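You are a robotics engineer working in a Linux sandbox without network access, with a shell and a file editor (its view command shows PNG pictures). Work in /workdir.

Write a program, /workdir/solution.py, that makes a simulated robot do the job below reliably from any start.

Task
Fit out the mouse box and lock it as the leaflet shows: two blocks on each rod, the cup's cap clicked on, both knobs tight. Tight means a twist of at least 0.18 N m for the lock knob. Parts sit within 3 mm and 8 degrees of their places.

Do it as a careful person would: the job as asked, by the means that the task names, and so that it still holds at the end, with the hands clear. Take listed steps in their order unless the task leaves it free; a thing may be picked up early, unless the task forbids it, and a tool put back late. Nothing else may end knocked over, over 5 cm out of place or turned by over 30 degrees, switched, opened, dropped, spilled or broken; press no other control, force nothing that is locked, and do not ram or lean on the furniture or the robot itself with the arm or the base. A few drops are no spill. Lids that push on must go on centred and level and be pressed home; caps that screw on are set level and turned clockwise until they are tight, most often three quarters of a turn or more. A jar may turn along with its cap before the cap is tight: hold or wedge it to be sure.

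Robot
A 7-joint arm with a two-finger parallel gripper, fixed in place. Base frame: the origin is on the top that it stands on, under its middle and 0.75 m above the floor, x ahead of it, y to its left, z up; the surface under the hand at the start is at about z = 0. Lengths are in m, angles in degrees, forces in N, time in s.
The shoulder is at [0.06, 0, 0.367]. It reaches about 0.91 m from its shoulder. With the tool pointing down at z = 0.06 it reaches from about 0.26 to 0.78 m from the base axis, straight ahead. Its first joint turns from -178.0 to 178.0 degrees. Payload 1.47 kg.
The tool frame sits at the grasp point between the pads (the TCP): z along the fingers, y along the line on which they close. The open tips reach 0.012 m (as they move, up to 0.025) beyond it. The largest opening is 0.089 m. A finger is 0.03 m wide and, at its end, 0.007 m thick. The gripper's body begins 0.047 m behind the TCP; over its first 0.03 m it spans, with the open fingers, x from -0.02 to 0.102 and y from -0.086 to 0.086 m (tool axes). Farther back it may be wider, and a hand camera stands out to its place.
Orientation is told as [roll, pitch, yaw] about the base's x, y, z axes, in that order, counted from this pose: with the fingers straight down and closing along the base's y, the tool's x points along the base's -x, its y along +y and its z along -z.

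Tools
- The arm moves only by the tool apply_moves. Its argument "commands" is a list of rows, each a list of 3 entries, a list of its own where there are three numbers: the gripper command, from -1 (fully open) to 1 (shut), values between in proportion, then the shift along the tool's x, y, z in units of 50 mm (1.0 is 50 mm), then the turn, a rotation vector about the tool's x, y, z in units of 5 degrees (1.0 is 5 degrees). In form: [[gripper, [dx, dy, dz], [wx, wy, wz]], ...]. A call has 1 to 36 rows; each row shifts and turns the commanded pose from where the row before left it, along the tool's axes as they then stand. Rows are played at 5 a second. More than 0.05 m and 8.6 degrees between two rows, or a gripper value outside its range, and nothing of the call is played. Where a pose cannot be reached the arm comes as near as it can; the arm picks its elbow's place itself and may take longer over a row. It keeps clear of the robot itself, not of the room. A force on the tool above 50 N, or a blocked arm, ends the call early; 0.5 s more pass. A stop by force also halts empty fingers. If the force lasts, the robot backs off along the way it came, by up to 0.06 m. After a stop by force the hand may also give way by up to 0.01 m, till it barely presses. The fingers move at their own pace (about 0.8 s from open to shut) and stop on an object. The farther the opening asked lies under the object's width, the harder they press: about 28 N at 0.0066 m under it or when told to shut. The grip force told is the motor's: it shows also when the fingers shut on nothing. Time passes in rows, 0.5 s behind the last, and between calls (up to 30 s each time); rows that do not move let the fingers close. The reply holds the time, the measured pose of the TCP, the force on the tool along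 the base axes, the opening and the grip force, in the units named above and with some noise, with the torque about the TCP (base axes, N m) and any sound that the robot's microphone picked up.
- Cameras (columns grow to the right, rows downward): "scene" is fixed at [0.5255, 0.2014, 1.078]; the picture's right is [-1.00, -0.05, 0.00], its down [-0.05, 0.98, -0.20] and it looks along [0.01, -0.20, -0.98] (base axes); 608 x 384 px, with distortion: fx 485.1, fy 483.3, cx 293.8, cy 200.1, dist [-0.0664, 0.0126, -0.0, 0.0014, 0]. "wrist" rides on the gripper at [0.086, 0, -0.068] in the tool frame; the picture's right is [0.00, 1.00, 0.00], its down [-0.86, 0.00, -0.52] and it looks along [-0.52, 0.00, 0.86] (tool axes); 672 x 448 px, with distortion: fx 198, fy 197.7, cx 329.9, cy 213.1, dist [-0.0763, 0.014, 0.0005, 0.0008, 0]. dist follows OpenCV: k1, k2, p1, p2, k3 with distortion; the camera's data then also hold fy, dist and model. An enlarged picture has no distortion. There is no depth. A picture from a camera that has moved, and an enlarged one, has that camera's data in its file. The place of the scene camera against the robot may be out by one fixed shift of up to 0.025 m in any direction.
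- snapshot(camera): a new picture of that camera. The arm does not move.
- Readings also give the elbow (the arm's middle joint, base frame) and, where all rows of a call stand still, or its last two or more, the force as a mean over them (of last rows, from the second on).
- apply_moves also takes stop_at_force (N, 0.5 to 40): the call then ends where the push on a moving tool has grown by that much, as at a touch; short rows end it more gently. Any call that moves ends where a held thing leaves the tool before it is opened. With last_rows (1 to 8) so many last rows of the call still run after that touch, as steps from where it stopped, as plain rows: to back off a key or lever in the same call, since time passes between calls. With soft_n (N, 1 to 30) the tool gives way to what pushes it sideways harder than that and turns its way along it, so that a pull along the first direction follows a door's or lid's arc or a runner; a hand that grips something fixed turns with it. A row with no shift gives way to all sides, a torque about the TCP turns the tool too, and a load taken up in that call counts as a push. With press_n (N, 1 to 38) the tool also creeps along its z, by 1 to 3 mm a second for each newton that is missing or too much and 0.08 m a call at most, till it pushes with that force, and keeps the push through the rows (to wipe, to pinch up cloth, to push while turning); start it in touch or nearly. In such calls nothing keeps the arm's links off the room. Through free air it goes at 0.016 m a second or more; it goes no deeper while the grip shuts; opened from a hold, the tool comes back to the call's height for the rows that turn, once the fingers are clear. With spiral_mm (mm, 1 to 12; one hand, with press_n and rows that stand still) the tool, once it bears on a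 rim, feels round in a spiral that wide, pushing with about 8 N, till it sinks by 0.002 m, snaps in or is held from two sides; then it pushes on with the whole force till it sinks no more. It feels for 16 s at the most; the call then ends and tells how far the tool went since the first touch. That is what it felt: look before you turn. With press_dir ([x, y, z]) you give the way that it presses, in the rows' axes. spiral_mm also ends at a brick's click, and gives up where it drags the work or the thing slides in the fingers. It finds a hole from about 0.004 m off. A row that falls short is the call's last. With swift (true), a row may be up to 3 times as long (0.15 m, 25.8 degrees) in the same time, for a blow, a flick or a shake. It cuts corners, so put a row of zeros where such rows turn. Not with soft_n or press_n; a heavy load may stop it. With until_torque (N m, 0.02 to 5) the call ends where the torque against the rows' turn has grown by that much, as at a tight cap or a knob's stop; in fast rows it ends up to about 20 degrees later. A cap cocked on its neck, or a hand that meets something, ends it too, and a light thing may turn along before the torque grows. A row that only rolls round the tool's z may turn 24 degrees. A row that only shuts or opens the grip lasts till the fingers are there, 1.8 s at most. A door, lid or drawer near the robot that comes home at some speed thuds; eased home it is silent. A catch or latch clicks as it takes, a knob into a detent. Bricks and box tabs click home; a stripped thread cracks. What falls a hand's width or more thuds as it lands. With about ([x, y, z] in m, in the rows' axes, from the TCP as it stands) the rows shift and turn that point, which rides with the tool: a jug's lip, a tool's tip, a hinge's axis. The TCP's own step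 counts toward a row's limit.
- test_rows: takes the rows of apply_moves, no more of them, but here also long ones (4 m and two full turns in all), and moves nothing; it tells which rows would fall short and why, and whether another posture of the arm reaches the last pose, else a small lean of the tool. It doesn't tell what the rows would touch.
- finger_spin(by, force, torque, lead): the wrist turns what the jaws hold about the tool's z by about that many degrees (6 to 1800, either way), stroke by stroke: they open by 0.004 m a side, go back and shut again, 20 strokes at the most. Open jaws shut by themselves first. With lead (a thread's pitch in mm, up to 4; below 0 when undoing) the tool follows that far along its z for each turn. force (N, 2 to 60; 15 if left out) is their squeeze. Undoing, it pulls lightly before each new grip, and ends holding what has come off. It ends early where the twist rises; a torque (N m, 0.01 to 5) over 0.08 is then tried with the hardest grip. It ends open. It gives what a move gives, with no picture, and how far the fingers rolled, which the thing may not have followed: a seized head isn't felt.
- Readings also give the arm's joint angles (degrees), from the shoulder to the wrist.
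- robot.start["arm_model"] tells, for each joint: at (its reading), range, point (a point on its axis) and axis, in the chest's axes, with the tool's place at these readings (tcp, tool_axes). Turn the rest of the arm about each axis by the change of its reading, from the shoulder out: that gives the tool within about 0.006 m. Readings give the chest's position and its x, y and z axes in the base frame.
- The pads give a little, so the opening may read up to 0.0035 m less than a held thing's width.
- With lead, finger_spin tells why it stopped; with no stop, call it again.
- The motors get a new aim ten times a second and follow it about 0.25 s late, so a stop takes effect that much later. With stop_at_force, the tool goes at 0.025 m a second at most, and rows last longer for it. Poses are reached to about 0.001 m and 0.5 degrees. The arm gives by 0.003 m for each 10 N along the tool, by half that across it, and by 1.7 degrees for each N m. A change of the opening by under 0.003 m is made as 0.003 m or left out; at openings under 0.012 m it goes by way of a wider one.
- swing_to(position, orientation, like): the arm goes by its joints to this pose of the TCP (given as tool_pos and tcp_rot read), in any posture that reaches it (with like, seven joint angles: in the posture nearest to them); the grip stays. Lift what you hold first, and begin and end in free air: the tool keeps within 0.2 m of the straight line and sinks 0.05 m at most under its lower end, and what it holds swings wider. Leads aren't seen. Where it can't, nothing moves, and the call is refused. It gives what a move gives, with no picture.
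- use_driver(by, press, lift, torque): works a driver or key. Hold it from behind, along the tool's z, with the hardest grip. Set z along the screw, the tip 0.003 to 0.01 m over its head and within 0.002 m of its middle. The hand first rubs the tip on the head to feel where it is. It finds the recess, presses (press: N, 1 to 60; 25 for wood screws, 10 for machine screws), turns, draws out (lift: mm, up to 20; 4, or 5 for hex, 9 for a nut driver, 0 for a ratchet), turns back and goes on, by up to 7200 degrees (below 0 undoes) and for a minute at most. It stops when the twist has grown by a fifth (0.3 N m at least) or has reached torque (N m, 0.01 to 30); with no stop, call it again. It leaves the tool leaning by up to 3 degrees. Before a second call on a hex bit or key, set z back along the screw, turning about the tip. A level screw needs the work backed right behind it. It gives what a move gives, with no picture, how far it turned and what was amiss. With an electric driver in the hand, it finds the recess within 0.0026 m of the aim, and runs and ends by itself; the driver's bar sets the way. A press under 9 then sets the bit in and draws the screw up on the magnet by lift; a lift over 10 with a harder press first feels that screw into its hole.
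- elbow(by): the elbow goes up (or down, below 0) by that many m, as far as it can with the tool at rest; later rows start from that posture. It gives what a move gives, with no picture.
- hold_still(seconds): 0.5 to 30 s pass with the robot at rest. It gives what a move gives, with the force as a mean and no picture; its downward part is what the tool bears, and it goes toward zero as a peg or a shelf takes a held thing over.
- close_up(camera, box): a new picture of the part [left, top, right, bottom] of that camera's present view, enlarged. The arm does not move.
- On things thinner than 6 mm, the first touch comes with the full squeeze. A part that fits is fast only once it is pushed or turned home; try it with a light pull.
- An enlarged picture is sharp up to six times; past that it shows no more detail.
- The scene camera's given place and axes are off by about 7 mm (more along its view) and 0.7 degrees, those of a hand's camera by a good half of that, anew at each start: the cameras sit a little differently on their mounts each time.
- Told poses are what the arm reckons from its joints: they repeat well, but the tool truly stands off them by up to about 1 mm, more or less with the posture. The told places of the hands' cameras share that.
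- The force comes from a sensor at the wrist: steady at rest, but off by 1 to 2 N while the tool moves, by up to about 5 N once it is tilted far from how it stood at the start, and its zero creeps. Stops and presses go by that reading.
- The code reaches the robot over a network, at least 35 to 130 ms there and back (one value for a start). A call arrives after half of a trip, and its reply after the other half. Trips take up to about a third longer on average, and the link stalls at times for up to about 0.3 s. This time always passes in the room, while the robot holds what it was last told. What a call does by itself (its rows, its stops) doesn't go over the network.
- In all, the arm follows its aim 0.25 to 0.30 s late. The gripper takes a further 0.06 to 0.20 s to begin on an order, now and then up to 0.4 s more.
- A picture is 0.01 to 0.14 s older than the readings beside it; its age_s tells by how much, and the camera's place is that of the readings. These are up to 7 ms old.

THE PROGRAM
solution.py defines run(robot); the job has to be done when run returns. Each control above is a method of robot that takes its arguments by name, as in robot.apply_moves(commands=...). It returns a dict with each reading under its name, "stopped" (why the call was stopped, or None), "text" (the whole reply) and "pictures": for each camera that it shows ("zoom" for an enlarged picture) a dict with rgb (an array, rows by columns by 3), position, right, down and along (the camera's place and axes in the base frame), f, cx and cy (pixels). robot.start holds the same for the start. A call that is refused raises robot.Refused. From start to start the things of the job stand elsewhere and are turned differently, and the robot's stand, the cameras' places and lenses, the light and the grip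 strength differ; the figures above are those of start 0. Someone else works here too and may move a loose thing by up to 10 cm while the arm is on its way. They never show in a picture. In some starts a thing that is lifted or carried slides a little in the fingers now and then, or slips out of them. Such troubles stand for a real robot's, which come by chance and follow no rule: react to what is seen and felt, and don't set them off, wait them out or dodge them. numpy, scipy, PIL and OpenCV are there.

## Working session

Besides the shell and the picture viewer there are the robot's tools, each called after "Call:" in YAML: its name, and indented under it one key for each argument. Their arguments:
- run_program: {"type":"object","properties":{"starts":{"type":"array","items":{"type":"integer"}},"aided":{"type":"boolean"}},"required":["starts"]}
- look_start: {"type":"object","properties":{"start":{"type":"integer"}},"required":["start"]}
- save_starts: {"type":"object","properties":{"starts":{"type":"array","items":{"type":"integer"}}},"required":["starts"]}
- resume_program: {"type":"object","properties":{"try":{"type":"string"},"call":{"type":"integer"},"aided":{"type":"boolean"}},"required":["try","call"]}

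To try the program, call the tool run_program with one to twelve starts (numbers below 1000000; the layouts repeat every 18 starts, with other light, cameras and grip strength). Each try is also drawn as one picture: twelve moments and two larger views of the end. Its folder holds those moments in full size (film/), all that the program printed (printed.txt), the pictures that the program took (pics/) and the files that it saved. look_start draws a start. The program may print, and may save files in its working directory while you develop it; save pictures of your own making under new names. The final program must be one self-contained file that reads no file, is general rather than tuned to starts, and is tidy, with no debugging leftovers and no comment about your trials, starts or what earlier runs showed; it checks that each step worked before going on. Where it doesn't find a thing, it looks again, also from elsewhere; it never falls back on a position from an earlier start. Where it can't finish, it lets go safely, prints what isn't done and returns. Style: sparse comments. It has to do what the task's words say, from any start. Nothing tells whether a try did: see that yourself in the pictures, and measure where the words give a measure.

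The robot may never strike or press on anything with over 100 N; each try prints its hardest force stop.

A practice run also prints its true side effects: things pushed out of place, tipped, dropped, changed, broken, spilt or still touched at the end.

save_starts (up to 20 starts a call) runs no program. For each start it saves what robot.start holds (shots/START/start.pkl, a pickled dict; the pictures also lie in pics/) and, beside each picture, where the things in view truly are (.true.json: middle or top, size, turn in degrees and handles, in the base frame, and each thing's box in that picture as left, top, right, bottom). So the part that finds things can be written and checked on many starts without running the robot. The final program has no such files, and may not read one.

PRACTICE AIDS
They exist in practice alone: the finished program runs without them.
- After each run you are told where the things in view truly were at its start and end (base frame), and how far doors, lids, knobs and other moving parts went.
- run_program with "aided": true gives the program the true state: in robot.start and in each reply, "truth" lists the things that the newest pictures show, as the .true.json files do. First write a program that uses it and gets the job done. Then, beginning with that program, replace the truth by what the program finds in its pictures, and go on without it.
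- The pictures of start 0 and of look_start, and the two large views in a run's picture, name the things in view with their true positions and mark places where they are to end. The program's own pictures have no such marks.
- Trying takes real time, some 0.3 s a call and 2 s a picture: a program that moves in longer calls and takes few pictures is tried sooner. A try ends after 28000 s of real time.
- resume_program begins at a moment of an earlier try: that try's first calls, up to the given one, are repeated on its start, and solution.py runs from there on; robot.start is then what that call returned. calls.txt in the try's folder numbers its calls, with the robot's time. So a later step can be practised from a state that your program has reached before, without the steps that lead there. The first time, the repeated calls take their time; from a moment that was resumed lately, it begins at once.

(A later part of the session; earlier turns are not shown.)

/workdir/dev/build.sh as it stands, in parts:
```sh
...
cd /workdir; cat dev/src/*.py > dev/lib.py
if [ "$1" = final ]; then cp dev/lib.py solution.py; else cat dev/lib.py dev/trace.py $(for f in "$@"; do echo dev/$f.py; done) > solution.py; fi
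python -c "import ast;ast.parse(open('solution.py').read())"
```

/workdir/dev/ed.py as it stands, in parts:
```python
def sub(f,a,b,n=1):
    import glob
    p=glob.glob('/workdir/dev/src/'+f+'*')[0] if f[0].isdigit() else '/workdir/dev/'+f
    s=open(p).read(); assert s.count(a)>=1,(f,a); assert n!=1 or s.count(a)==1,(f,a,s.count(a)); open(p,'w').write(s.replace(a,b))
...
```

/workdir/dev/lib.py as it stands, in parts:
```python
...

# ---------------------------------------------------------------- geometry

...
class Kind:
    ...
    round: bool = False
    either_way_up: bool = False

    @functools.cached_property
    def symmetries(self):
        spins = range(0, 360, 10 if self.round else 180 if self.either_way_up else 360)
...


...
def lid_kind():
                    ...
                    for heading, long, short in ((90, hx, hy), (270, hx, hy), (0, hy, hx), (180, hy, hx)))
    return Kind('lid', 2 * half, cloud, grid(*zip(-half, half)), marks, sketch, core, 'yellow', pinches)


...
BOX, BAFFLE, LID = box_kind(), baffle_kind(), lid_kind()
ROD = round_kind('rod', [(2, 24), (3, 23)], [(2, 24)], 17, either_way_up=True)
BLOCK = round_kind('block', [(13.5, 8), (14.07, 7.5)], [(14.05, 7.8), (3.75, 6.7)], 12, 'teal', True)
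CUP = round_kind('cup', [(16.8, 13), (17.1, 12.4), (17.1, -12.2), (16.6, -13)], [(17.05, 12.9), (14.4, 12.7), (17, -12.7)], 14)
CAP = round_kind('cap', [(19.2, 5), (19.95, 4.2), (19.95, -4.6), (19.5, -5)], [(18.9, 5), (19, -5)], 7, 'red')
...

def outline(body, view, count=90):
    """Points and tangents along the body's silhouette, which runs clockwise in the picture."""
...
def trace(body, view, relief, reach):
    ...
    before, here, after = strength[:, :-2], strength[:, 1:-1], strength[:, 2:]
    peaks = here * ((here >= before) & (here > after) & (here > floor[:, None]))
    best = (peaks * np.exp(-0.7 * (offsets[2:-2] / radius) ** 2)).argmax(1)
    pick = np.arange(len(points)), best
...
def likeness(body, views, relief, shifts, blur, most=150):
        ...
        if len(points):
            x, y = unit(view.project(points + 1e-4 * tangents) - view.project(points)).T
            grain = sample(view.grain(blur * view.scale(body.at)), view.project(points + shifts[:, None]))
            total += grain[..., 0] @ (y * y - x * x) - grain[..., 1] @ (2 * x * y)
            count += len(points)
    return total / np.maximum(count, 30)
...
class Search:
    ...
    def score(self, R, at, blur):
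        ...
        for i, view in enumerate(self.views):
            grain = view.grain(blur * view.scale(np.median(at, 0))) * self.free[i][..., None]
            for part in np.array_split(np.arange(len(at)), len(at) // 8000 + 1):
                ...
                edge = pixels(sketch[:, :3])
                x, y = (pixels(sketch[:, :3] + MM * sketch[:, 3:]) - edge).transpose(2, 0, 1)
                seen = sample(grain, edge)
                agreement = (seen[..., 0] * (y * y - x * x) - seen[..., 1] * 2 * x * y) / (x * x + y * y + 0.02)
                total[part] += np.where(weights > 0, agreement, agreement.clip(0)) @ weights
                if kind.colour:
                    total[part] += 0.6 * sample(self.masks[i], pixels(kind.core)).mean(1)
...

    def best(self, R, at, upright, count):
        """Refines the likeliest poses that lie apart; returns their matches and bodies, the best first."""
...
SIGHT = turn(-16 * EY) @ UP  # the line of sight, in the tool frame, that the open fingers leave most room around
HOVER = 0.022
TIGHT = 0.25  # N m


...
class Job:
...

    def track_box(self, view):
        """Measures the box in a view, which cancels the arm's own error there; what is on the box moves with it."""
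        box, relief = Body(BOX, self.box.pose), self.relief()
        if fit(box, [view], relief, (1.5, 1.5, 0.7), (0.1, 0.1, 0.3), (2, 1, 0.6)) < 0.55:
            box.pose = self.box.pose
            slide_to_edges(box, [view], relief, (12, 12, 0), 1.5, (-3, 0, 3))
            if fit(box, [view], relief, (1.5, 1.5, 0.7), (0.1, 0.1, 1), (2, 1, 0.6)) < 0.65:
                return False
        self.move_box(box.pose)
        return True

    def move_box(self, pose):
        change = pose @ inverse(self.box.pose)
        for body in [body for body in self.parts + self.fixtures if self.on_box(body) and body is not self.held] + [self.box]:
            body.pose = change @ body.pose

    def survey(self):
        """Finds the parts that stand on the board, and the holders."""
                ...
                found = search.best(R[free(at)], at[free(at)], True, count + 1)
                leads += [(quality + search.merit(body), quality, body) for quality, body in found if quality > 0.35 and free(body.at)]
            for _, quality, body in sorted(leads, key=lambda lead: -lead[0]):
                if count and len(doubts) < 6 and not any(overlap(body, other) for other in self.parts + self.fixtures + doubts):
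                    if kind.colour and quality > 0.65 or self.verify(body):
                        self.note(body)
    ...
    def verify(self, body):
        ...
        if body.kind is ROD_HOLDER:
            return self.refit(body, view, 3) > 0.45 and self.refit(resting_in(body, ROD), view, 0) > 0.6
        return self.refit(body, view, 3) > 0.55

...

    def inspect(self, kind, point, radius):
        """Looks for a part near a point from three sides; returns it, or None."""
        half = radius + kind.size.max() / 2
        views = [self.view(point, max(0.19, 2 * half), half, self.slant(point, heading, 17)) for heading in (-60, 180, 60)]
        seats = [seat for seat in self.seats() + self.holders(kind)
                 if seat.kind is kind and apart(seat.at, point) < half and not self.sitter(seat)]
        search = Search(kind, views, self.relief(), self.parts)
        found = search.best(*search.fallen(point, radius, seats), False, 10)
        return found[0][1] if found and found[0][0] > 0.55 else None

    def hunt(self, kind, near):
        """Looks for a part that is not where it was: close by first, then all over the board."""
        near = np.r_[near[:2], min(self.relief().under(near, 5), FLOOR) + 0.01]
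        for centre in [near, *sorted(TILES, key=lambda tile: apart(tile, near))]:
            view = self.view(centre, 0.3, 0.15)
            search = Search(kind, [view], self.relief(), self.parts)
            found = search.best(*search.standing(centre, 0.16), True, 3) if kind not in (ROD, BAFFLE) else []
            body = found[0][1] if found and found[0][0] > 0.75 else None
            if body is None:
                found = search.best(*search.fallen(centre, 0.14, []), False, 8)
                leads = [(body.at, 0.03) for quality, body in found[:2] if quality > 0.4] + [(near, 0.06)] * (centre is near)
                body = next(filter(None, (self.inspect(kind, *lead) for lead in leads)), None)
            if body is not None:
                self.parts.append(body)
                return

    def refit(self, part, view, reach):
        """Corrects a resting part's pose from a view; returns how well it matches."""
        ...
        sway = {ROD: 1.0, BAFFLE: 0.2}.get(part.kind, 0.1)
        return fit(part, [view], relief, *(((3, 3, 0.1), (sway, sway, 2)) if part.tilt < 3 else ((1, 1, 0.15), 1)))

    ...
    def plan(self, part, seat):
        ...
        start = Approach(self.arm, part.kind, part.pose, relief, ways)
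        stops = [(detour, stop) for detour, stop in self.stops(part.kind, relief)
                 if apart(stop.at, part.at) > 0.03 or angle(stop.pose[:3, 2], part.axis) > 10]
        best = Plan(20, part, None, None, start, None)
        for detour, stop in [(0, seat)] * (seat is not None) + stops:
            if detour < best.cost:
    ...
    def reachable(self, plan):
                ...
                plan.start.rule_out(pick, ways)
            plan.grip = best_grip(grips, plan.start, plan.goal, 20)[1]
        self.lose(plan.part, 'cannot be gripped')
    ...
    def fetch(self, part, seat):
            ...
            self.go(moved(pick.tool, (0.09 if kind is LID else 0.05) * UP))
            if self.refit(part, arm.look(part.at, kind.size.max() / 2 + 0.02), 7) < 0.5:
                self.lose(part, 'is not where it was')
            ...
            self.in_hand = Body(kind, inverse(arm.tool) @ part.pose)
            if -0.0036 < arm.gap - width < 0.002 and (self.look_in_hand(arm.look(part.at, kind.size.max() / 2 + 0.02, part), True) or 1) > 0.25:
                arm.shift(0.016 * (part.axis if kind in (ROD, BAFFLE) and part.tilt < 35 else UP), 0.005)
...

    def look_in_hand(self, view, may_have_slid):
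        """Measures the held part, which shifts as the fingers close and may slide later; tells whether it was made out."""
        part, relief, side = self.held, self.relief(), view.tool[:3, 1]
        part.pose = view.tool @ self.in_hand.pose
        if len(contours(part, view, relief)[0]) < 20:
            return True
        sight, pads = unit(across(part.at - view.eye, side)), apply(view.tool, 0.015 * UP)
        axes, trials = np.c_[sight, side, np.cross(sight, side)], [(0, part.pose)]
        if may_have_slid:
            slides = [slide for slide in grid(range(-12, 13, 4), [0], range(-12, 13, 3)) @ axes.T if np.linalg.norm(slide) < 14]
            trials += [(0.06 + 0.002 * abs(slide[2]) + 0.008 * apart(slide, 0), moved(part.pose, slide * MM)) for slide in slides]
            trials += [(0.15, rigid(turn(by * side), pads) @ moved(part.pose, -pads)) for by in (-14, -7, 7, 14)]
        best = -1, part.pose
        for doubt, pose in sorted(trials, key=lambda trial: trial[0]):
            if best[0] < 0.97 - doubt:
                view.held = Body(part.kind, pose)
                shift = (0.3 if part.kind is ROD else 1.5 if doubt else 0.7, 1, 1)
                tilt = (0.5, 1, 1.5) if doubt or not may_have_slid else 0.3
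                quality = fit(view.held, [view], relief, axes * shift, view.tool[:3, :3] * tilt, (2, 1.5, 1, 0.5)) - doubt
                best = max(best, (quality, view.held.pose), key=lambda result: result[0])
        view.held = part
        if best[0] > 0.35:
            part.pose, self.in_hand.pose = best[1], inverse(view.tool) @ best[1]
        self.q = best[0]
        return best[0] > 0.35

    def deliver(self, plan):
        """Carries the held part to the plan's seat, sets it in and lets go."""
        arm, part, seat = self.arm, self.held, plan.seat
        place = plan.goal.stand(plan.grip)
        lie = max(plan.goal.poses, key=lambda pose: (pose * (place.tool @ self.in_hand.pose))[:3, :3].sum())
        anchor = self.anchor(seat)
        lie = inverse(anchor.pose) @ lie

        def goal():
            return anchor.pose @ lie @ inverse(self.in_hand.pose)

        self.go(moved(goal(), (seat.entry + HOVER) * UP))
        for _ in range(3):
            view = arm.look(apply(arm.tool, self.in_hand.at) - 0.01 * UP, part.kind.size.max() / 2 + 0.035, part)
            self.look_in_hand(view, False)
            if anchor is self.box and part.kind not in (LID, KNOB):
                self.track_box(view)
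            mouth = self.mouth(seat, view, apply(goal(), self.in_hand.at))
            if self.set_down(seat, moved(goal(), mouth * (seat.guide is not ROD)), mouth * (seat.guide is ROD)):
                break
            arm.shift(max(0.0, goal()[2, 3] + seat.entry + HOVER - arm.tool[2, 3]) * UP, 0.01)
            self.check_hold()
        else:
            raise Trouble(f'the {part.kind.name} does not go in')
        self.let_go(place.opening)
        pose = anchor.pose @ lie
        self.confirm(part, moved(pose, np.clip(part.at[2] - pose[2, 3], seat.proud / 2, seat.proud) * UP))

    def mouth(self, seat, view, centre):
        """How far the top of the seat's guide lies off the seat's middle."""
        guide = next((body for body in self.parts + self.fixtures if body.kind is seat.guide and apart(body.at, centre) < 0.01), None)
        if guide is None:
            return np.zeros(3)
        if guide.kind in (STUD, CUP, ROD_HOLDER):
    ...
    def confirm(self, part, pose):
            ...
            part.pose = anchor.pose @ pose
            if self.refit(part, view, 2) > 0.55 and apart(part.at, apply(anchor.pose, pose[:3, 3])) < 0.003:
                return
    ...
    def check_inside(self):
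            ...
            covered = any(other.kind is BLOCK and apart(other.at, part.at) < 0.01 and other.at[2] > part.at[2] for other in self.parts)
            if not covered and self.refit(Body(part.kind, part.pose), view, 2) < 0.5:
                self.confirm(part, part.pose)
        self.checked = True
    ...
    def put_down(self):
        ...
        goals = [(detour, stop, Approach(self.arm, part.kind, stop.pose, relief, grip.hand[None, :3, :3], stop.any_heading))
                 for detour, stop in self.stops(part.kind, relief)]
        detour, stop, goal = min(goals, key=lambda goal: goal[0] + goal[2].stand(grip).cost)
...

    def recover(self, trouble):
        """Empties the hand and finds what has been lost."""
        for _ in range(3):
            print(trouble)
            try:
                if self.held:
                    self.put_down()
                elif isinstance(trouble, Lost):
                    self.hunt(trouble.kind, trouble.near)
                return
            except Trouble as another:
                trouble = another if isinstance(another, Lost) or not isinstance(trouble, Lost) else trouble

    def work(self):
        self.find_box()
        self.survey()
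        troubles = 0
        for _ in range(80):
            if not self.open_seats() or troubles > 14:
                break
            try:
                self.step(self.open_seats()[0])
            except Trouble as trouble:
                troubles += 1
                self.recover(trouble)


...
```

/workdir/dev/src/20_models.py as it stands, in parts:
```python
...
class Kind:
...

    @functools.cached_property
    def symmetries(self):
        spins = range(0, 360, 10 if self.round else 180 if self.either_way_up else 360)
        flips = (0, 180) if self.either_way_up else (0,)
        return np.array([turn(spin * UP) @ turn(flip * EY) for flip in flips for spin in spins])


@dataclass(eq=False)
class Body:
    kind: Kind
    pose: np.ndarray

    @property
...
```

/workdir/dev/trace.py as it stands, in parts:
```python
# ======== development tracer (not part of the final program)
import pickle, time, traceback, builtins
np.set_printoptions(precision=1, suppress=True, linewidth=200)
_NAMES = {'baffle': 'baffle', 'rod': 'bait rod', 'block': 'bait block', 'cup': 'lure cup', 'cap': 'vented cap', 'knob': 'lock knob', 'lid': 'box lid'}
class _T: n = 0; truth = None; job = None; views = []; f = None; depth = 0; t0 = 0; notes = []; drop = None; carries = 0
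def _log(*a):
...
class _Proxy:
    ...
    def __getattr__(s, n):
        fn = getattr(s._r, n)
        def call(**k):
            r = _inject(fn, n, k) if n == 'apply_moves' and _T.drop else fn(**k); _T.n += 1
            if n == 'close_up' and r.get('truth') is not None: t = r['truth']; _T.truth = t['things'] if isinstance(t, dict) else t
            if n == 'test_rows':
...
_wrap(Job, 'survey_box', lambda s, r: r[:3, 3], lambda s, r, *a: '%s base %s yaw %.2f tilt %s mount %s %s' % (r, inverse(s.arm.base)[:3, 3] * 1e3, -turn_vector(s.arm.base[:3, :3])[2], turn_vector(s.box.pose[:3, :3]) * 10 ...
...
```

```bash
cd /workdir; cat > dev/t_meas.py <<'E'
from t_hand import *
def measures(b,v,rel):
    P,T,rim=contours(b,v,rel); n=max(len(P),40)
    if not len(P): return np.zeros(4)
    x,y=unit(v.project(P+1e-4*T)-v.project(P)).T; g=sample(v.grain(.1*MM*v.scale(b.at)),v.project(P)); a=g[:,0]*(y*y-x*x)-g[:,1]*2*x*y
    Q,N,c=trace(b,v,rel,MM); ok=abs((N*(Q-v.eye)).sum(1))<max(.4*MM,1/v.scale(b.at)); j=[np.argmin(np.linalg.norm(P-q,axis=1)) for q in Q]
    return np.array([ok.sum(),a.sum(),(ok&(a[j]>.15)).sum() if len(j) else 0,(ok&(a[j]>.3)).sum() if len(j) else 0])/n
rng=np.random.default_rng(0); R=collections.defaultdict(list)
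for name in RUNS:
    r=Run(name)
    for n,m in r.V.items():
        if n>400 or n<45: continue
        c=m['caller']; ctx='confirm' if 'confirm' in c[-2:] else 'verify' if 'verify' in c[-2:] else c[-1]
        if ctx not in('fetch','deliver','confirm') : continue
        v=r.view(n); bodies=r.bodies(n); h=r.held(n); v.held=h
        mid=v.rays([[336,224]])[0]; p=h or min([b for b in bodies if b.kind.name in('baffle','rod','block','cup','cap','knob','lid')],key=lambda b:angle(b.at-v.eye,mid)-300*b.at[2]*(ctx=='confirm'))
        rel=r.relief(n,[b for b in bodies if b is not p]); tr=r.truth(n,p.kind)
        if not tr: continue
        t=min(tr,key=lambda t:np.linalg.norm(t[1]-p.at))
        if not h: slide_to_edges(p,[v],rel,(3,3,0),1.2)
        fit(p,[v],rel,(2,2,.7),(1,1,2))
        if np.linalg.norm(t[1]-p.at)<.0035 and t[2]['tilt']<4:
            key=p.kind.name,ctx+'H'*bool(h); R[key+('ok',)].append(measures(p,v,rel))
            d=unit(across(rng.normal(size=3),unit(p.at-v.eye)))*rng.uniform(5,12)*MM; w=Body(p.kind,moved(p.pose,d)); v.held=w if h else None
            slide_to_edges(w,[v],rel,(1.2,1.2,0),1.2); fit(w,[v],rel,(2,2,.7),(1,1,2))
            if np.linalg.norm(across(w.at-p.at,unit(p.at-v.eye)))>.003: R[key+('x',)].append(measures(w,v,rel))
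        if ctx!='fetch' and p.kind not in (LID,KNOB) and p.at[2]>.04:
            v.held=h; b=Body(BOX,m['box'].copy()); rel=r.relief(n); fit(b,[v],rel,(1.5,1.5,.7),(.1,.1,.3),(2,1,.6)); R['box',ctx,'ok'].append(measures(b,v,rel))
            b.pose=moved(b.pose,unit(rng.normal(size=3)*[1,1,0])*.012); fit(b,[v],rel,(1.5,1.5,.7),(.1,.1,.3),(2,1,.6)); R['box',ctx,'x'].append(measures(b,v,rel))
for k in sorted(R):
    if k[2]=='ok':
        a=np.array(R[k]); w=np.array(R[k[:2]+('x',)] or [np.zeros(4)]); print('%-7s %-9s %2d'%(k[0],k[1],len(a)),'ok min',a.min(0),'med',np.median(a,0),'| wrong med',np.median(w,0),'max',w.max(0))
E
python dev/t_meas.py
```

```text
baffle  confirm   19 ok min [0.92 0.79 0.92 0.9 ] med [0.97 0.85 0.94 0.93] | wrong med [0.33 0.34 0.32 0.32] max [0.92 0.83 0.9  0.9 ]
baffle  deliverH  18 ok min [0.85 0.75 0.78 0.76] med [0.96 0.82 0.93 0.92] | wrong med [0.03 0.12 0.03 0.03] max [0.57 0.43 0.53 0.53]
baffle  fetch     18 ok min [0.71 0.74 0.64 0.64] med [0.89 0.84 0.87 0.84] | wrong med [0.06 0.23 0.06 0.06] max [0.66 0.56 0.66 0.66]
baffle  fetchH    18 ok min [0.62 0.37 0.6  0.6 ] med [0.81 0.67 0.73 0.72] | wrong med [0.  0.1 0.  0. ] max [0.57 0.47 0.52 0.52]
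block   confirm   20 ok min [0.56 0.73 0.56 0.56] med [0.77 0.8  0.75 0.75] | wrong med [0.23 0.14 0.13 0.1 ] max [0.58 0.47 0.53 0.52]
block   deliverH  35 ok min [0.61 0.66 0.59 0.57] med [0.89 0.75 0.85 0.82] | wrong med [0.3  0.05 0.13 0.09] max [0.47 0.24 0.22 0.19]
block   fetch     37 ok min [0.92 0.89 0.92 0.92] med [1.   0.95 1.   0.99] | wrong med [0.19 0.11 0.12 0.09] max [0.41 0.42 0.36 0.33]
block   fetchH    37 ok min [0.23 0.27 0.23 0.23] med [0.93 0.79 0.91 0.88] | wrong med [0.32 0.07 0.16 0.11] max [0.62 0.17 0.33 0.31]
box     confirm   103 ok min [0.47 0.48 0.43 0.42] med [0.82 0.72 0.79 0.77] | wrong med [0.49 0.08 0.16 0.12] max [0.79 0.33 0.5  0.48]
box     deliver   95 ok min [0. 0. 0. 0.] med [0.8  0.67 0.74 0.71] | wrong med [0.49 0.08 0.17 0.13] max [0.79 0.44 0.54 0.5 ]
cap     confirm   17 ok min [0.83 0.81 0.8  0.8 ] med [0.97 0.9  0.97 0.96] | wrong med [0.17 0.21 0.13 0.12] max [0.37 0.42 0.33 0.33]
cap     deliverH   8 ok min [0.75 0.79 0.73 0.71] med [0.89 0.82 0.87 0.84] | wrong med [0.23 0.14 0.15 0.13] max [0.27 0.29 0.22 0.2 ]
cap     fetch      9 ok min [0.91 0.86 0.9  0.9 ] med [0.94 0.91 0.92 0.92] | wrong med [0.16 0.19 0.12 0.11] max [0.25 0.37 0.25 0.25]
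cap     fetchH     9 ok min [0.82 0.79 0.82 0.81] med [0.94 0.85 0.92 0.9 ] | wrong med [0.17 0.12 0.11 0.11] max [0.23 0.23 0.17 0.17]
cup     confirm    8 ok min [0.85 0.82 0.85 0.84] med [0.9  0.89 0.89 0.88] | wrong med [0.45 0.29 0.29 0.22] max [0.5  0.43 0.37 0.31]
cup     deliverH   8 ok min [0.88 0.78 0.86 0.86] med [0.92 0.86 0.92 0.92] | wrong med [0.5  0.13 0.23 0.16] max [0.55 0.2  0.31 0.24]
cup     fetch      8 ok min [0.88 0.76 0.86 0.82] med [0.94 0.92 0.94 0.93] | wrong med [0.35 0.11 0.21 0.16] max [0.45 0.2  0.23 0.22]
cup     fetchH     8 ok min [0.86 0.71 0.82 0.79] med [0.9  0.83 0.9  0.89] | wrong med [0.43 0.11 0.25 0.21] max [0.59 0.29 0.38 0.31]
knob    confirm   11 ok min [0.55 0.91 0.55 0.55] med [0.92 0.95 0.92 0.92] | wrong med [0.11 0.06 0.08 0.06] max [0.17 0.2  0.13 0.11]
knob    deliverH  10 ok min [0.73 0.77 0.72 0.72] med [0.93 0.89 0.91 0.9 ] | wrong med [0.19 0.04 0.1  0.07] max [0.25 0.11 0.13 0.12]
knob    fetch     12 ok min [0.92 0.9  0.92 0.92] med [0.98 0.94 0.98 0.98] | wrong med [0.15 0.18 0.11 0.09] max [0.26 0.27 0.2  0.17]
knob    fetchH    12 ok min [0.8  0.67 0.77 0.73] med [0.86 0.81 0.85 0.84] | wrong med [0.22 0.04 0.12 0.09] max [0.32 0.18 0.17 0.13]
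lid     confirm    7 ok min [0.92 0.89 0.92 0.92] med [0.96 0.92 0.94 0.94] | wrong med [0.7  0.53 0.59 0.56] max [0.81 0.62 0.73 0.7 ]
lid     deliverH   8 ok min [0.91 0.81 0.87 0.85] med [0.96 0.85 0.92 0.91] | wrong med [0.53 0.28 0.38 0.35] max [0.69 0.34 0.46 0.38]
lid     fetch      8 ok min [0.84 0.89 0.84 0.84] med [0.94 0.93 0.92 0.92] | wrong med [0.58 0.4  0.46 0.42] max [0.72 0.61 0.65 0.64]
lid     fetchH     8 ok min [0.85 0.85 0.82 0.81] med [0.95 0.89 0.92 0.92] | wrong med [0.41 0.2  0.33 0.27] max [0.7  0.54 0.61 0.61]
rod     confirm   35 ok min [0.56 0.39 0.49 0.44] med [0.73 0.51 0.63 0.6 ] | wrong med [0.59 0.16 0.32 0.26] max [0.94 0.42 0.63 0.57]
rod     deliverH  17 ok min [0.82 0.57 0.74 0.7 ] med [0.89 0.67 0.85 0.83] | wrong med [0.56 0.06 0.23 0.15] max [0.81 0.42 0.5  0.45]
rod     fetch     18 ok min [0.78 0.57 0.73 0.7 ] med [0.93 0.69 0.84 0.81] | wrong med [0.43 0.26 0.3  0.29] max [0.74 0.53 0.62 0.58]
rod     fetchH    18 ok min [0.45 0.31 0.38 0.38] med [0.5  0.41 0.45 0.44] | wrong med [0.49 0.12 0.25 0.23] max [0.72 0.33 0.53 0.38]
```

```bash
cd /workdir; cat > /tmp/e.py <<'E'
import sys; sys.path.insert(0,'/workdir/dev')
from ed import *
method('30','grain','''
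    @functools.cached_property
    def grain(self):
        """Edge directions as doubled angles, of nearly the same weight for weak and strong edges."""
        logs = np.log(cv2.GaussianBlur(self.rgb, (0, 0), 1.2) + 10)
        gx, gy = cv2.Sobel(logs, -1, 1, 0), cv2.Sobel(logs, -1, 0, 1)
        xx, yy, xy = (gx * gx).mean(2), (gy * gy).mean(2), (gx * gy).mean(2)
        return np.dstack([xx - yy, 2 * xy]) / (xx + yy + 6 * np.median(xx + yy) + 1e-4)[..., None]

    def blurred_grain(self, blur, point):
        return cv2.GaussianBlur(self.grain, (0, 0), float(np.clip(blur * self.scale(point), 0.5, 20)))
''')
sub('30','''def outline(body''','''def agreement(grain, along):
    """From 1 where the grain runs along a direction in the picture to -1 where it runs across."""
    x, y = along[..., 0], along[..., 1]
    return (grain[..., 0] * (y * y - x * x) - grain[..., 1] * 2 * x * y) / (x * x + y * y + 1e-4)


def outline(body''')
sub('30','''    peaks = here * ((here >= before) & (here > after) & (here > floor[:, None]))
''','''    aligned = agreement(sample(view.grain, lines[:, 2:-2]).mean(2), along[:, None]) > 0.2
    peaks = here * ((here >= before) & (here > after) & (here > floor[:, None]) & aligned)
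''')
sub('30','''            x, y = unit(view.project(points + 1e-4 * tangents) - view.project(points)).T
            grain = sample(view.grain(blur * view.scale(body.at)), view.project(points + shifts[:, None]))
            total += grain[..., 0] @ (y * y - x * x) - grain[..., 1] @ (2 * x * y)
''','''            along = unit(view.project(points + 1e-4 * tangents) - view.project(points))
            total += agreement(sample(view.blurred_grain(blur, body.at), view.project(points + shifts[:, None])), along).sum(1)
''')
sub('35',"grain = view.grain(blur * view.scale(np.median(at, 0))) * self.free[i][..., None]","grain = view.blurred_grain(blur, np.median(at, 0)) * self.free[i][..., None]")
sub('35','''                x, y = (pixels(sketch[:, :3] + MM * sketch[:, 3:]) - edge).transpose(2, 0, 1)
                seen = sample(grain, edge)
                agreement = (seen[..., 0] * (y * y - x * x) - seen[..., 1] * 2 * x * y) / (x * x + y * y + 0.02)
                total[part] += np.where(weights > 0, agreement, agreement.clip(0)) @ weights
''','''                votes = agreement(sample(grain, edge), pixels(sketch[:, :3] + MM * sketch[:, 3:]) - edge)
                total[part] += np.where(weights > 0, votes, votes.clip(0)) @ weights
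''')
E
python /tmp/e.py; dev/build.sh; sed -i 's/v.grain(.1\*MM\*v.scale(b.at))/v.grain/' dev/t_meas.py; python dev/t_meas.py | sed 's/\[ *\([0-9.]*\) [^]]*\]/\1/g' &  python dev/t_hand2.py; wait
```

```text
baffle  confirm   19 ok min 0.89 med 0.94 | wrong med 0.34 max 0.9
baffle  deliverH  18 ok min 0.74 med 0.89 | wrong med 0.05 max 0.61
baffle  fetch     18 ok min 0.66 med 0.86 | wrong med 0.06 max 0.66
baffle  fetchH    18 ok min 0.55 med 0.72 | wrong med 0. max 0.53
block   confirm   20 ok min 0.52 med 0.77 | wrong med 0.13 max 0.55
block   deliverH  35 ok min 0.61 med 0.86 | wrong med 0.14 max 0.24
block   fetch     37 ok min 0.92 med 1. | wrong med 0.13 max 0.39
block   fetchH    37 ok min 0.23 med 0.91 | wrong med 0.18 max 0.36
box     confirm   103 ok min 0.61 med 0.79 | wrong med 0.17 max 0.54
box     deliver   95 ok min 0. med 0.74 | wrong med 0.17 max 0.55
cap     confirm   17 ok min 0.77 med 0.97 | wrong med 0.12 max 0.33
cap     deliverH   8 ok min 0.73 med 0.88 | wrong med 0.14 max 0.22
cap     fetch      9 ok min 0.91 med 0.92 | wrong med 0.14 max 0.25
cap     fetchH     9 ok min 0.82 med 0.92 | wrong med 0.13 max 0.17
cup     confirm    8 ok min 0.82 med 0.89 | wrong med 0.24 max 0.36
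cup     deliverH   8 ok min 0.87 med 0.92 | wrong med 0.2 max 0.29
cup     fetch      8 ok min 0.87 med 0.94 | wrong med 0.24 max 0.28
cup     fetchH     8 ok min 0.85 med 0.9 | wrong med 0.27 max 0.4
knob    confirm   11 ok min 0.55 med 0.92 | wrong med 0.08 max 0.13
knob    deliverH  10 ok min 0.73 med 0.92 | wrong med 0.11 max 0.16
knob    fetch     12 ok min 0.92 med 0.98 | wrong med 0.11 max 0.19
knob    fetchH    12 ok min 0.79 med 0.86 | wrong med 0.11 max 0.2
lid     confirm    7 ok min 0.92 med 0.92 | wrong med 0.58 max 0.72
lid     deliverH   8 ok min 0.82 med 0.93 | wrong med 0.36 max 0.5
lid     fetch      8 ok min 0.84 med 0.93 | wrong med 0.46 max 0.64
lid     fetchH     8 ok min 0.79 med 0.93 | wrong med 0.31 max 0.61
rod     confirm   35 ok min 0.5 med 0.67 | wrong med 0.32 max 0.64
rod     deliverH  17 ok min 0.75 med 0.85 | wrong med 0.26 max 0.53
rod     fetch     18 ok min 0.72 med 0.88 | wrong med 0.31 max 0.65
rod     fetchH    18 ok min 0.4 med 0.45 | wrong med 0.23 max 0.53
/014_start7 135 rod 0.33 0.76 [ 3.5 -1.1 -2.   0.3] | 0.75 [ 2.9 -1.1 -1.4  0.5] | 0.65 [ 1.5 -1.  -0.   0.7]
/014_start2 113 rod 0.40 0.85 [0.5 0.2 0.5 0.2] | 0.82 [-2.3  0.2  3.5  1.3] | 0.75 [-1.1  0.2  2.2  0.8]
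/014_start2 317 knob 0.74 0.69 [-0.5  0.8  0.8  0.9] | 0.68 [-3.6  0.7  2.1  0.3] | 0.71 [-4.9  0.7  2.7  0.4]
015_start18 64 baffle 0.63 0.85 [-0.4 -1.   1.6  0.4] | 0.79 [-0.4 -1.   1.5  0.2] | 0.72 [-4.5 -0.4 12.7  0.3]
015_start18 88 baffle 0.75 0.72 [0.4 0.5 1.3 0.2] | 0.72 [-1.2  0.6  6.5  7.3] | 0.64 [0.3 0.5 1.1 0.7]
015_start18 111 rod 0.38 0.82 [-0.5  0.7  2.3  0.1] | 0.80 [-2.4  0.6  4.2  0.9] | 0.73 [1.4 0.7 0.3 0.9]
015_start18 134 rod 0.50 0.80 [ 2.7  0.2 -1.4  1.5] | 0.85 [ 3.5  0.2 -2.3  1.9] | 0.76 [ 8.   0.3 -5.7  0.8]
015_start18 157 block 0.88 0.78 [ 0.2 -0.5  1.8  0.3] | 0.73 [-2.  -0.6  3.4  1.6] | 0.76 [-1.5 -0.6  3.   1.4]
015_start18 259 cap 0.97 0.69 [-1.2  0.4  2.3  0.5] | 0.65 [-1.7  0.4  2.8  0.7] | 0.63 [-1.4  0.4  2.6  0.6]
015_start18 449 knob 0.89 0.80 [-1.4  0.   1.6  1.2] | 0.68 [-3.5 -0.   2.4  1. ] | 0.74 [-4.8  0.   2.9  0.6]
015_start19 70 baffle 0.62 0.84 [-0.3  0.7  1.6  2. ] | 0.74 [-0.1  0.7  1.2  1.7] | 0.76 [-1.2  0.7  5.5  8.7]
015_start19 139 rod -1.00 0.78 [-0.1  0.8  0.3  0.1] | 0.68 [-2.7  0.8  2.8  0.5] | 0.65 [ 4.2  0.6 -3.2  0.6]
015_start21 61 baffle 0.57 0.83 [-0.7 -0.6  3.2  0.9] | 0.80 [-0.6 -0.6  3.1  0.9] | 0.76 [-0.8 -0.6  3.4  0.8]
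015_start21 109 rod 0.45 0.77 [-0.5 -0.1  1.1  0.7] | 0.67 [-2.2 -0.2  3.1  0.8] | 0.67 [-1.5 -0.2  2.4  0.6]
015_start21 192 block 0.91 0.80 [0.6 0.1 1.2 0.2] | 0.71 [-1.8 -0.   3.   1.2] | 0.71 [-0.   0.   1.6  0.2]
015_start21 260 cap 0.92 0.91 [-1.3 -0.1  2.7  1. ] | 0.83 [-1.4 -0.1  2.9  0.4] | 0.83 [-1.4 -0.1  3.   0.5]
015_start26 63 baffle 0.62 0.68 [-0.9 -0.1  3.7  6.4] | 0.61 [-0.6 -0.3  1.   0.5] | 0.60 [-3.5 -0.3  1.9  0.7]
015_start26 109 rod 0.47 0.73 [ 6.5 -0.4 -4.9  0.4] | 0.74 [ 3.3 -0.5 -1.5  0.9] | 0.74 [-3.6 -0.5  4.6  1.1]
015_start26 130 rod 0.53 0.76 [ 3.2 -0.1 -2.4  0.6] | 0.73 [ 1.5 -0.1 -0.7  0.2] | 0.74 [ 1.3 -0.1 -0.4  0.3]
015_start28 116 rod 0.53 0.89 [ 2.5 -0.1 -1.7  1. ] | 0.84 [ 2.9 -0.1 -2.   1.1] | 0.84 [ 2.8 -0.1 -2.   1.1]
baffle 0 18 mean [-0.2  -0.06  1.26  0.89  0.84] sd [0.45 0.5  1.06 1.4  0.07] max [0.91 1.   3.71 6.39 0.96] qmin 0.68
baffle 1 18 mean [-0.36 -0.03  1.55  1.08  0.8 ] sd [0.5  0.5  1.53 1.54 0.08] max [1.19 0.95 6.52 7.29 0.93] qmin 0.61
baffle 2 18 mean [-0.76 -0.    2.24  1.13  0.78] sd [1.25 0.46 2.86 1.85 0.08] max [ 4.47  0.74 12.72  8.69  0.9 ] qmin 0.60
block 0 35 mean [0.23 0.03 0.47 0.33 0.86] sd [0.6  0.47 0.79 0.15 0.07] max [1.57 1.28 2.03 0.62 0.97] qmin 0.66
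block 1 35 mean [-0.39  0.01  1.01  0.49  0.81] sd [0.76 0.48 0.94 0.32 0.05] max [1.99 1.27 3.42 1.64 0.89] qmin 0.67
block 2 35 mean [-0.28  0.01  0.91  0.56  0.78] sd [0.85 0.48 0.81 0.35 0.06] max [2.02 1.29 3.   1.48 0.9 ] qmin 0.64
cap 0 9 mean [-0.4   0.09  1.09  0.83  0.86] sd [0.7  0.4  0.92 0.37 0.08] max [1.29 0.83 2.74 1.53 0.95] qmin 0.69
cap 1 9 mean [-0.66  0.07  1.39  0.77  0.81] sd [0.67 0.39 0.9  0.37 0.08] max [1.68 0.81 2.88 1.54 0.88] qmin 0.65
cap 2 9 mean [-0.47  0.07  1.2   0.71  0.78] sd [0.96 0.4  1.13 0.25 0.07] max [1.55 0.83 2.96 1.29 0.88] qmin 0.63
cup 0 8 mean [0.37 0.12 0.33 0.4  0.92] sd [0.48 0.47 0.72 0.15 0.03] max [1.2  1.05 1.43 0.71 0.95] qmin 0.87
cup 1 8 mean [0.1  0.11 0.66 0.51 0.85] sd [0.48 0.47 0.76 0.23 0.04] max [0.71 1.06 1.74 0.92 0.94] qmin 0.80
cup 2 8 mean [0.33 0.12 0.39 0.55 0.82] sd [0.39 0.48 0.85 0.26 0.02] max [0.96 1.07 1.48 0.99 0.86] qmin 0.79
knob 0 16 mean [0.28 0.09 0.5  0.79 0.85] sd [0.9  0.6  0.74 0.35 0.07] max [1.8  1.13 1.64 1.71 0.92] qmin 0.69
knob 1 16 mean [-0.26  0.08  0.8   0.68  0.8 ] sd [1.49 0.59 0.83 0.47 0.06] max [3.58 1.14 2.39 1.6  0.89] qmin 0.68
knob 2 16 mean [-0.53  0.07  0.83  0.68  0.79] sd [2.05 0.61 1.05 0.4  0.04] max [4.92 1.16 2.93 1.71 0.87] qmin 0.71
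lid 0 8 mean [-0.12 -0.14  0.07  0.17  0.92] sd [0.62 0.55 0.83 0.05 0.04] max [1.14 1.38 1.75 0.28 0.95] qmin 0.82
lid 1 8 mean [-0.16 -0.12  0.05  0.21  0.84] sd [0.61 0.56 0.8  0.03 0.04] max [1.11 1.47 1.73 0.28 0.87] qmin 0.75
lid 2 8 mean [-0.11 -0.12  0.06  0.2   0.8 ] sd [0.63 0.57 0.82 0.03 0.05] max [1.12 1.51 1.73 0.26 0.87] qmin 0.69
rod 0 19 mean [ 1.15  0.04 -0.24  0.44  0.84] sd [1.73 0.47 1.66 0.34 0.08] max [6.52 1.14 4.87 1.55 1.  ] qmin 0.72
rod 1 19 mean [0.71 0.02 0.26 0.63 0.79] sd [1.92 0.47 1.96 0.43 0.07] max [3.5  1.11 4.23 1.86 0.89] qmin 0.67
rod 2 19 mean [ 1.91 -0.   -0.85  0.61  0.77] sd [2.94 0.46 2.83 0.27 0.08] max [9.43 1.01 8.12 1.13 0.92] qmin 0.65
129.41012334823608
```

```bash
cd /workdir; cat > /tmp/e.py <<'E'
import sys; sys.path.insert(0,'/workdir/dev')
from ed import *
sub('20','''    either_way_up: bool = False

    @functools''','''    either_way_up: bool = False
    sure: float = 0.5  # the share of its edges that must match

    @functools''')
sub('20',"sketch, core, 'yellow', pinches)","sketch, core, 'yellow', pinches, sure=0.72)")
sub('20',"17, either_way_up=True)\n","17, either_way_up=True)\nROD.sure = 0.42\n")
method('60','look_in_hand','''
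    def look_in_hand(self, view, may_have_slid):
        """Measures the held part, which shifts as the fingers close and may slide later; tells whether it was made out."""
        part, relief, side = self.held, self.relief(), view.tool[:3, 1]
        part.pose = view.tool @ self.in_hand.pose
        if len(contours(part, view, relief)[0]) < 20:
            return True
        sight, pads = unit(across(part.at - view.eye, side)), apply(view.tool, 0.015 * UP)
        axes, trials = np.c_[sight, side, np.cross(sight, side)], [(0, part.pose)]
        if may_have_slid:
            slides = grid(range(-12, 13, 4), [0], range(-12, 13, 3)) @ axes.T
            if part.kind is ROD:  # too thin for its size to tell its distance
                slides = np.outer(range(-14, 14, 2), way_out(view.tool))
            trials += [(0.06 + 0.002 * abs(slide[2]) + 0.008 * apart(slide, 0), moved(part.pose, slide * MM))
                       for slide in slides if np.linalg.norm(slide) < 14.5]
            trials += [(0.28, rigid(turn(by * side), pads) @ moved(part.pose, -pads)) for by in (-14, -7, 7, 14)]
        best = -1, part.pose
        for doubt, pose in sorted(trials, key=lambda trial: trial[0]):
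            if best[0] < 0.95 - doubt:
                view.held = Body(part.kind, pose)
                shift = (0.3 if part.kind is ROD else 1.5 if doubt else 0.7, 1, 1)
                tilt = (0.5, 1, 1.5) if doubt or not may_have_slid else 0.3
                quality = fit(view.held, [view], relief, axes * shift, view.tool[:3, :3] * tilt, (2, 1.5, 1, 0.5)) - doubt
                best = max(best, (quality, view.held.pose), key=lambda result: result[0])
        view.held = part
        if best[0] < 0.65 * part.kind.sure:
            return False
        part.pose, self.in_hand.pose = best[1], inverse(view.tool) @ best[1]
        return True
''')
method('60','track_box','''
    def track_box(self, view):
        """Measures the box in a view, which cancels the arm's own error there; what is on the box moves with it."""
        box, relief = Body(BOX, self.box.pose), self.relief()
        quality = fit(box, [view], relief, (1.5, 1.5, 0.7), (0.1, 0.1, 0.3), (2, 1, 0.6))
        if quality < 0.55:
            box.pose = self.box.pose
            slide_to_edges(box, [view], relief, (12, 12, 0), 1.5, (-3, 0, 3))
            quality = fit(box, [view], relief, (1.5, 1.5, 0.7), (0.1, 0.1, 1), (2, 1, 0.6))
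        if quality < 0.55:
            box.pose = self.box.pose
            quality = home_in(box, [self.arm.look(held=self.held)], self.bare, (110, 110, 0), range(-30, 31, 3))
        if quality >= 0.55:
            change = box.pose @ inverse(self.box.pose)
            for body in [body for body in self.parts + self.fixtures if self.on_box(body) and body is not self.held] + [self.box]:
                body.pose = change @ body.pose
''')
method('60','move_box','')
sub('60',"if kind.colour and quality > 0.65 or self.verify(body):","if kind.colour and quality > kind.sure + 0.1 or self.verify(body):")
sub('60',"for quality, body in found if quality > 0.35 and free(body.at)]","for quality, body in found if quality > 0.3 and free(body.at)]")
sub('60',"> 0.45 and self.refit(resting_in(body, ROD), view, 0) > 0.6\n        return self.refit(body, view, 3) > 0.55","> 0.4 and self.refit(resting_in(body, ROD), view, 0) > 0.5\n        return self.refit(body, view, 3) > body.kind.sure")
method('60','inspect','''
    def inspect(self, kind, point, radius):
        """Looks for a part near a point from three sides; returns it, or None."""
        half = radius + kind.size.max() / 2
        views = [self.view(point, max(0.19, 2 * half), half, self.slant(point, heading, 17)) for heading in (-60, 180, 60)]
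        seats = [seat for seat in self.seats() + self.holders(kind)
                 if seat.kind is kind and apart(seat.at, point) < half and not self.sitter(seat)]
        search = Search(kind, views, self.relief(), self.parts)
        quality, body = max(search.anyhow(point, radius, seats), key=lambda lead: lead[0], default=(0, None))
        return body if quality > kind.sure else None
''')
method('60','hunt','''
    def hunt(self, kind, near):
        """Looks for a part that is not where it was: close by first, then all over the board and around it."""
        near = np.r_[near[:2], min(self.relief().under(near, 5), FLOOR) + 0.01]
        tiles, tried = sorted(TILES, key=lambda tile: apart(tile, near)), []
        for centre, radius in [(near, 0.14)] + [(tile, 0.14) for tile in tiles] + [(tiles[0], 0.3)]:
            view = self.view(centre, 0.3, radius + 0.01)
            found = Search(kind, [view], self.relief(), self.parts).anyhow(centre, radius, [])
            leads = [(body.at, 0.03) for quality, body in found[:2] if quality > 0.7 * kind.sure] + [(near, 0.06)] * (centre is near)
            for point, reach in leads:
                if all(apart(point, other) > 0.02 for other in tried) or point is near:
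                    tried.append(point)
                    body = self.inspect(kind, point, reach)
                    if body is not None:
                        return self.parts.append(body)
        raise Trouble(f'the {kind.name} was not found')
''')
sub('35','''    def best(self, R, at, upright, count):''','''    def anyhow(self, centre, radius, seats):
        """The best matches near a point, standing or not."""
        found = self.best(*self.standing(centre, radius), True, 3) if self.kind not in (ROD, BAFFLE) else []
        found += [(quality - 0.03, body) for quality, body in self.best(*self.fallen(centre, radius, seats), False, 9)]
        return sorted(found, key=lambda lead: -lead[0])

    def best(self, R, at, upright, count):''')
sub('60','''        stops = [(detour, stop) for detour, stop in self.stops(part.kind, relief)
                 if apart(stop.at, part.at) > 0.03 or angle(stop.pose[:3, 2], part.axis) > 10]
        best = Plan(20, part, None, None, start, None)
        for detour, stop in [(0, seat)] * (seat is not None) + stops:''','''        best = Plan(DEAREST, part, None, None, start, None)
        for detour, stop in [(0, seat), *self.stops(part, relief)]:''')
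sub('60','plan.goal, 20)[1]','plan.goal, DEAREST)[1]')
sub('60','HOVER = 0.022\n','HOVER = 0.022\nDEAREST = 25  # the highest cost of a carry\n')
method('60','stops','''
    def stops(self, part, relief):
        """Other ways for a part to rest off the box, each with the cost of the detour. Set down tipped, it falls upright."""
        kind, spot = part.kind, self.free_spot(relief)
        stops = [(3, holder) for holder in self.holders(kind) if apart(holder.at, part.at) > 0.02 or part.tilt > 10]
        tipped = {BLOCK: 35, CUP: 28, CAP: 40, KNOB: 15}.get(kind)
        for detour, tilt, settled in [(3, 0, 0)] * (kind not in (ROD, BAFFLE)) + [(4.5, tipped, 0)] * bool(tipped) + [(11, 90, 90)] * (kind is not LID):
            if part is self.held or apart(spot, part.at) > 0.05 or abs(settled - self.lying(part)) > 20:
                R = turn(tilt * EX)
                stops.append((detour, Seat(kind, rigid(R, spot - (kind.hull @ R[2]).min() * UP), any_heading=tilt > 0 or not kind.round)))
        return stops
'''.replace('self.lying(part)','part.tilt'))
sub('60','for detour, stop in self.stops(part.kind, relief)]','for detour, stop in self.stops(part, relief)]')
sub('60',"+ 0.02), 7) < 0.5:","+ 0.02), 7) < kind.sure:")
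sub('60',"(self.look_in_hand(arm.look(part.at, kind.size.max() / 2 + 0.02, part), True) or 1) > 0.25:","self.look_in_hand(arm.look(part.at, kind.size.max() / 2 + 0.02, part), False):")
sub('60',"(((3, 3, 0.1), (sway, sway, 2)) if part.tilt < 3 else ((1, 1, 0.15), 1))","(((3, 3, 0.5), (sway, sway, 2)) if part.tilt < 3 else ((1, 1, 0.3), 1))")
method('60','deliver','''
    def deliver(self, plan):
        """Carries the held part to the plan's seat, sets it in and lets go."""
        arm, part, seat = self.arm, self.held, plan.seat
        place = plan.goal.stand(plan.grip)
        lie = max(plan.goal.poses, key=lambda pose: (pose * (place.tool @ self.in_hand.pose))[:3, :3].sum())
        anchor = self.anchor(seat)
        lie = inverse(anchor.pose) @ lie

        def goal():
            return anchor.pose @ lie @ inverse(self.in_hand.pose)

        for spiral in (4, 5, 7, 7):
            self.go(moved(goal(), (seat.entry + HOVER) * UP))
            view = arm.look(apply(arm.tool, self.in_hand.at) - 0.01 * UP, part.kind.size.max() / 2 + 0.035, part)
            if not self.look_in_hand(view, True) and seat.entry:
                raise Trouble(f'the {part.kind.name} cannot be made out in the hand')
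            if anchor is self.box and part.kind not in (LID, KNOB):
                self.track_box(view)
            if apart(goal()[:3, 3], arm.tool[:3, 3]) < 0.015:
                mouth = self.mouth(seat, view, apply(goal(), self.in_hand.at))
                if self.set_down(seat, moved(goal(), mouth * (seat.guide is not ROD)), mouth * (seat.guide is ROD), spiral):
                    break
                arm.shift(max(0.0, goal()[2, 3] + seat.entry + HOVER - arm.tool[2, 3]) * UP, 0.01)
                self.check_hold()
        else:
            raise Trouble(f'the {part.kind.name} does not go in')
        self.let_go(place.opening)
        if not seat.entry:
            self.lose(part, 'was set down to be gripped anew')
        pose = anchor.pose @ lie
        self.confirm(part, moved(pose, np.clip(part.at[2] - pose[2, 3], seat.proud / 2, seat.proud) * UP))
''')
method('60','set_down','''
    def set_down(self, seat, goal, offset, spiral):
        """Lowers the held part by feel, entering with an offset; tells whether it went in."""
        arm, force = self.arm, 5 if seat.kind is ROD else 7
        above, entry, engaged = (moved(goal, offset + (seat.entry + height) * UP) for height in (0.016, 0.003, -0.004))
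        deepest = moved(goal, -0.005 * UP)
        arm.settle(above, 0.01)
        self.check_hold()
        arm.follow(line(above, entry, 0.004) + line(entry, engaged, 0.002) + line(engaged, deepest, 0.003), stop_at_force=force)
        allowed = max(seat.proud + 0.0027, 0.35 * seat.entry) if seat.entry else 0.03
        early, gained, searched = arm.tool[2, 3] - goal[2, 3] - seat.entry, 1.0, False
        for _ in range(7):
            self.check_hold()
            height = arm.tool[2, 3] - goal[2, 3]
            if height <= allowed or searched and gained < 0.7 * MM:
                break
            if gained < 0.7 * MM:
                arm.follow([arm.tool] * 3, press_n=force + 3, spiral_mm=spiral, press_dir=(-arm.tool[2, :3]).tolist())
                searched = True
            else:
                arm.shift(-(height + 0.005) * UP, 0.002, stop_at_force=force)
            gained = height - (arm.tool[2, 3] - goal[2, 3])
        if arm.tool[2, 3] - goal[2, 3] <= allowed:
            return True
        if seat.kind is ROD and 0.002 < abs(early) < 0.012:  # the height of the touch tells how far it is from the camera
            sight = unit(self.in_hand.at - arm.camera[:3, 3])
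            self.in_hand.pose = moved(self.in_hand.pose, sight * early / max(-arm.tool[2, :3] @ sight, 0.5))
        return False
''')
sub('60',"if self.refit(part, view, 2) > 0.55 and","if self.refit(part, view, 2) > kind.sure and")
sub('60',"view, 2) < 0.5:\n                self.confirm","view, 2) < 0.45:\n                self.confirm")
method('60','work','''
    def work(self):
        self.find_box()
        self.survey()
        fewest, steps = len(self.seats()) + 1, 0
        while (seats := self.open_seats()) and steps < 9:
            fewest, steps = min(fewest, len(seats)), 1 if len(seats) < fewest else steps + 1
            try:
                self.step(seats[0])
            except Trouble as trouble:
                if not self.recover(trouble):
                    return
''')
method('60','recover','''
    def recover(self, trouble):
        """Empties the hand and finds what has been lost; tells whether the job can go on."""
        lost = None
        for _ in range(4):
            print(trouble)
            lost = trouble if isinstance(trouble, Lost) else lost
            try:
                if self.held:
                    self.put_down()
                elif lost:
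                    self.hunt(lost.kind, lost.near)
                return True
            except Missing as missing:
                print(missing)
                return False
            except Trouble as another:
                trouble = another
        return False
''')
sub('60',"raise Trouble(f'the {kind.name} was not found')","raise Missing(f'the {kind.name} was not found')")
sub('10','''# ---------------------------------------------------------------- geometry''','''class Missing(Trouble):
    """A part was looked for everywhere in vain."""


# ---------------------------------------------------------------- geometry''')
sub('trace.py',"'%s %s %.2f q %.2f' % (r, s.box.at","'%s %.2f q %.2f' % (s.box.at")
sub('trace.py',"'%.2f hand %s axis %s %s' % (r or -1, s.in_hand.at","'%s %.2f hand %s axis %s %s' % (r, match(s.held, [v], s.relief()), s.in_hand.at")
sub('trace.py',"lambda s, seat, g, o: g[:3, 3] * 1e3, lambda s, r, seat, g, o:","lambda s, seat, g, o, sp: g[:3, 3] * 1e3, lambda s, r, seat, g, o, sp:")
sub('trace.py',"        def call(**k):\n","        def call(**k):\n            if _T.n > _T.cap: raise RuntimeError('call cap')\n")
sub('trace.py',"carries = 0","carries = 0; cap = 900")
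sub('trace.py',"'cpu %.0f' % time.process_time())","'cpu %.0f' % time.process_time(), 'rss', resource.getrusage(resource.RUSAGE_SELF).ru_maxrss // 1024)")
sub('trace.py',"import pickle, time,","import resource, pickle, time,")
E
python /tmp/e.py; dev/build.sh; cat dev/t_plan.py; cat dev/t_cal.py; python -m pyflakes dev/lib.py 2>/dev/null | head
```

```text
from lay2 import *
import time
np.set_printoptions(precision=2,suppress=True,linewidth=170)
K={'baffle':BAFFLE,'bait rod':ROD,'bait block':BLOCK,'lure cup':CUP,'vented cap':CAP,'lock knob':KNOB,'box lid':LID}
class R: pass
def world(s):
    r=R(); r.start=pickle.load(open('shots/%d/start.pkl'%s,'rb')); arm=Arm(r); arm.base=inverse(truebox(s)); parts=[]
    for t in truth(s):
        if t['name'] in K:
            k=K[t['name']]; c=np.array(t['centre']); c[2]=.005+k.size[2]/2
            parts.append(Body(k,arm.base@rigid(turn((t['yaw']+180)*UP),c)))
    return arm,parts
def desc(arm,st,b):
    T=st.tool; y=np.degrees(np.arctan2(-T[0,1],T[1,1]))%360; ro=arm.roll(T[:3,3],T[:3,:3]); re=arm.posture(T[:3,3],T[:3,2])[1]
    return 'c%.1f yaw%3.0f lean%2.0f J7 %4.0f reach %.2f op %2.0f'%(st.cost,y,angle(T[:3,2],-UP),ro,re,st.opening*1e3)
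if __name__=='__main__':
  for k in K.values(): t=time.time(); g,w=grips_of(k); print(k.name,len(g),len(w),round(time.time()-t,1))
  print(len(hand_points(.03)))
  for s in range(18):
    arm,parts=world(s); T=arm.tool; print(s); ('J7',arm.roll(T[:3,3],T[:3,:3]),arm.reading['joint angles'][6],apply(inverse(arm.base),arm.posture(T[:3,3],T[:3,2])[3]),arm.reading['elbow'])
    bare=Relief.bare(arm.base).plus([BOX.cloud]); todo=list(parts)
    for seat in leaflet():
        b=[p for p in todo if p.kind is seat.kind]
        if not b: continue
        b=b[0]; todo.remove(b); t=time.time(); rel=bare.plus([p.cloud for p in parts if p is not b]); g,w=grips_of(b.kind)
        A,B=Approach(arm,b.kind,b.pose,rel,w),Approach(arm,b.kind,seat.pose,rel,w); c,gr=best_grip(g,A,B,14)
        if gr and c<.5: pass
        elif gr: print('%-6s %.1f'%(b.kind.name,c),'w%2.0f'%(gr.width*1e3),(inverse(gr.hand)[:3,3]*1e3).round(),'|',desc(arm,A.stand(gr),b),'|',desc(arm,B.stand(gr),b),'%.1fs'%(time.time()-t))
        else: print(b.kind.name,'none',time.time()-t)
        b.pose=seat.pose
from rv import *
r=Run(sys.argv[1])
last=list(r.V.values())[-1]
ns=r.by('survey_box')+r.by('deliver')[:9]+r.by('confirm')[:6]
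for n in ns:
    m=r.V[n]; v=View(pic.load(m['file']),last['base'],last['mount'],last['base']@inverse(m['base'])@m['tool'],m['gap']); v.held=r.held(n)
    rel=r.relief(n,[] if n<18 else None) if n>18 else r.bare(n).plus([BOX.cloud]); b=Body(BOX,np.eye(4))
    fit(b,[v],rel,(2,2,1),0.2,(2,1,.6)); q=fit(b,[v],rel,4,2,(1,.6,.5,.5))
    Rc=v.pose[:3,:3]
    print(n,m['caller'][-2:],'q %.2f'%q,'box@rim',(apply(b.pose,[0,0,.07])-[0,0,.07])*1e3,'rot bench',turn_vector(b.pose[:3,:3]),'rot cam',turn_vector(b.pose[:3,:3])@Rc,'eye',(v.eye*1e3).round())
print(last['mount'][:3,3]*1e3,turn_vector(last['mount'][:3,:3]))
```

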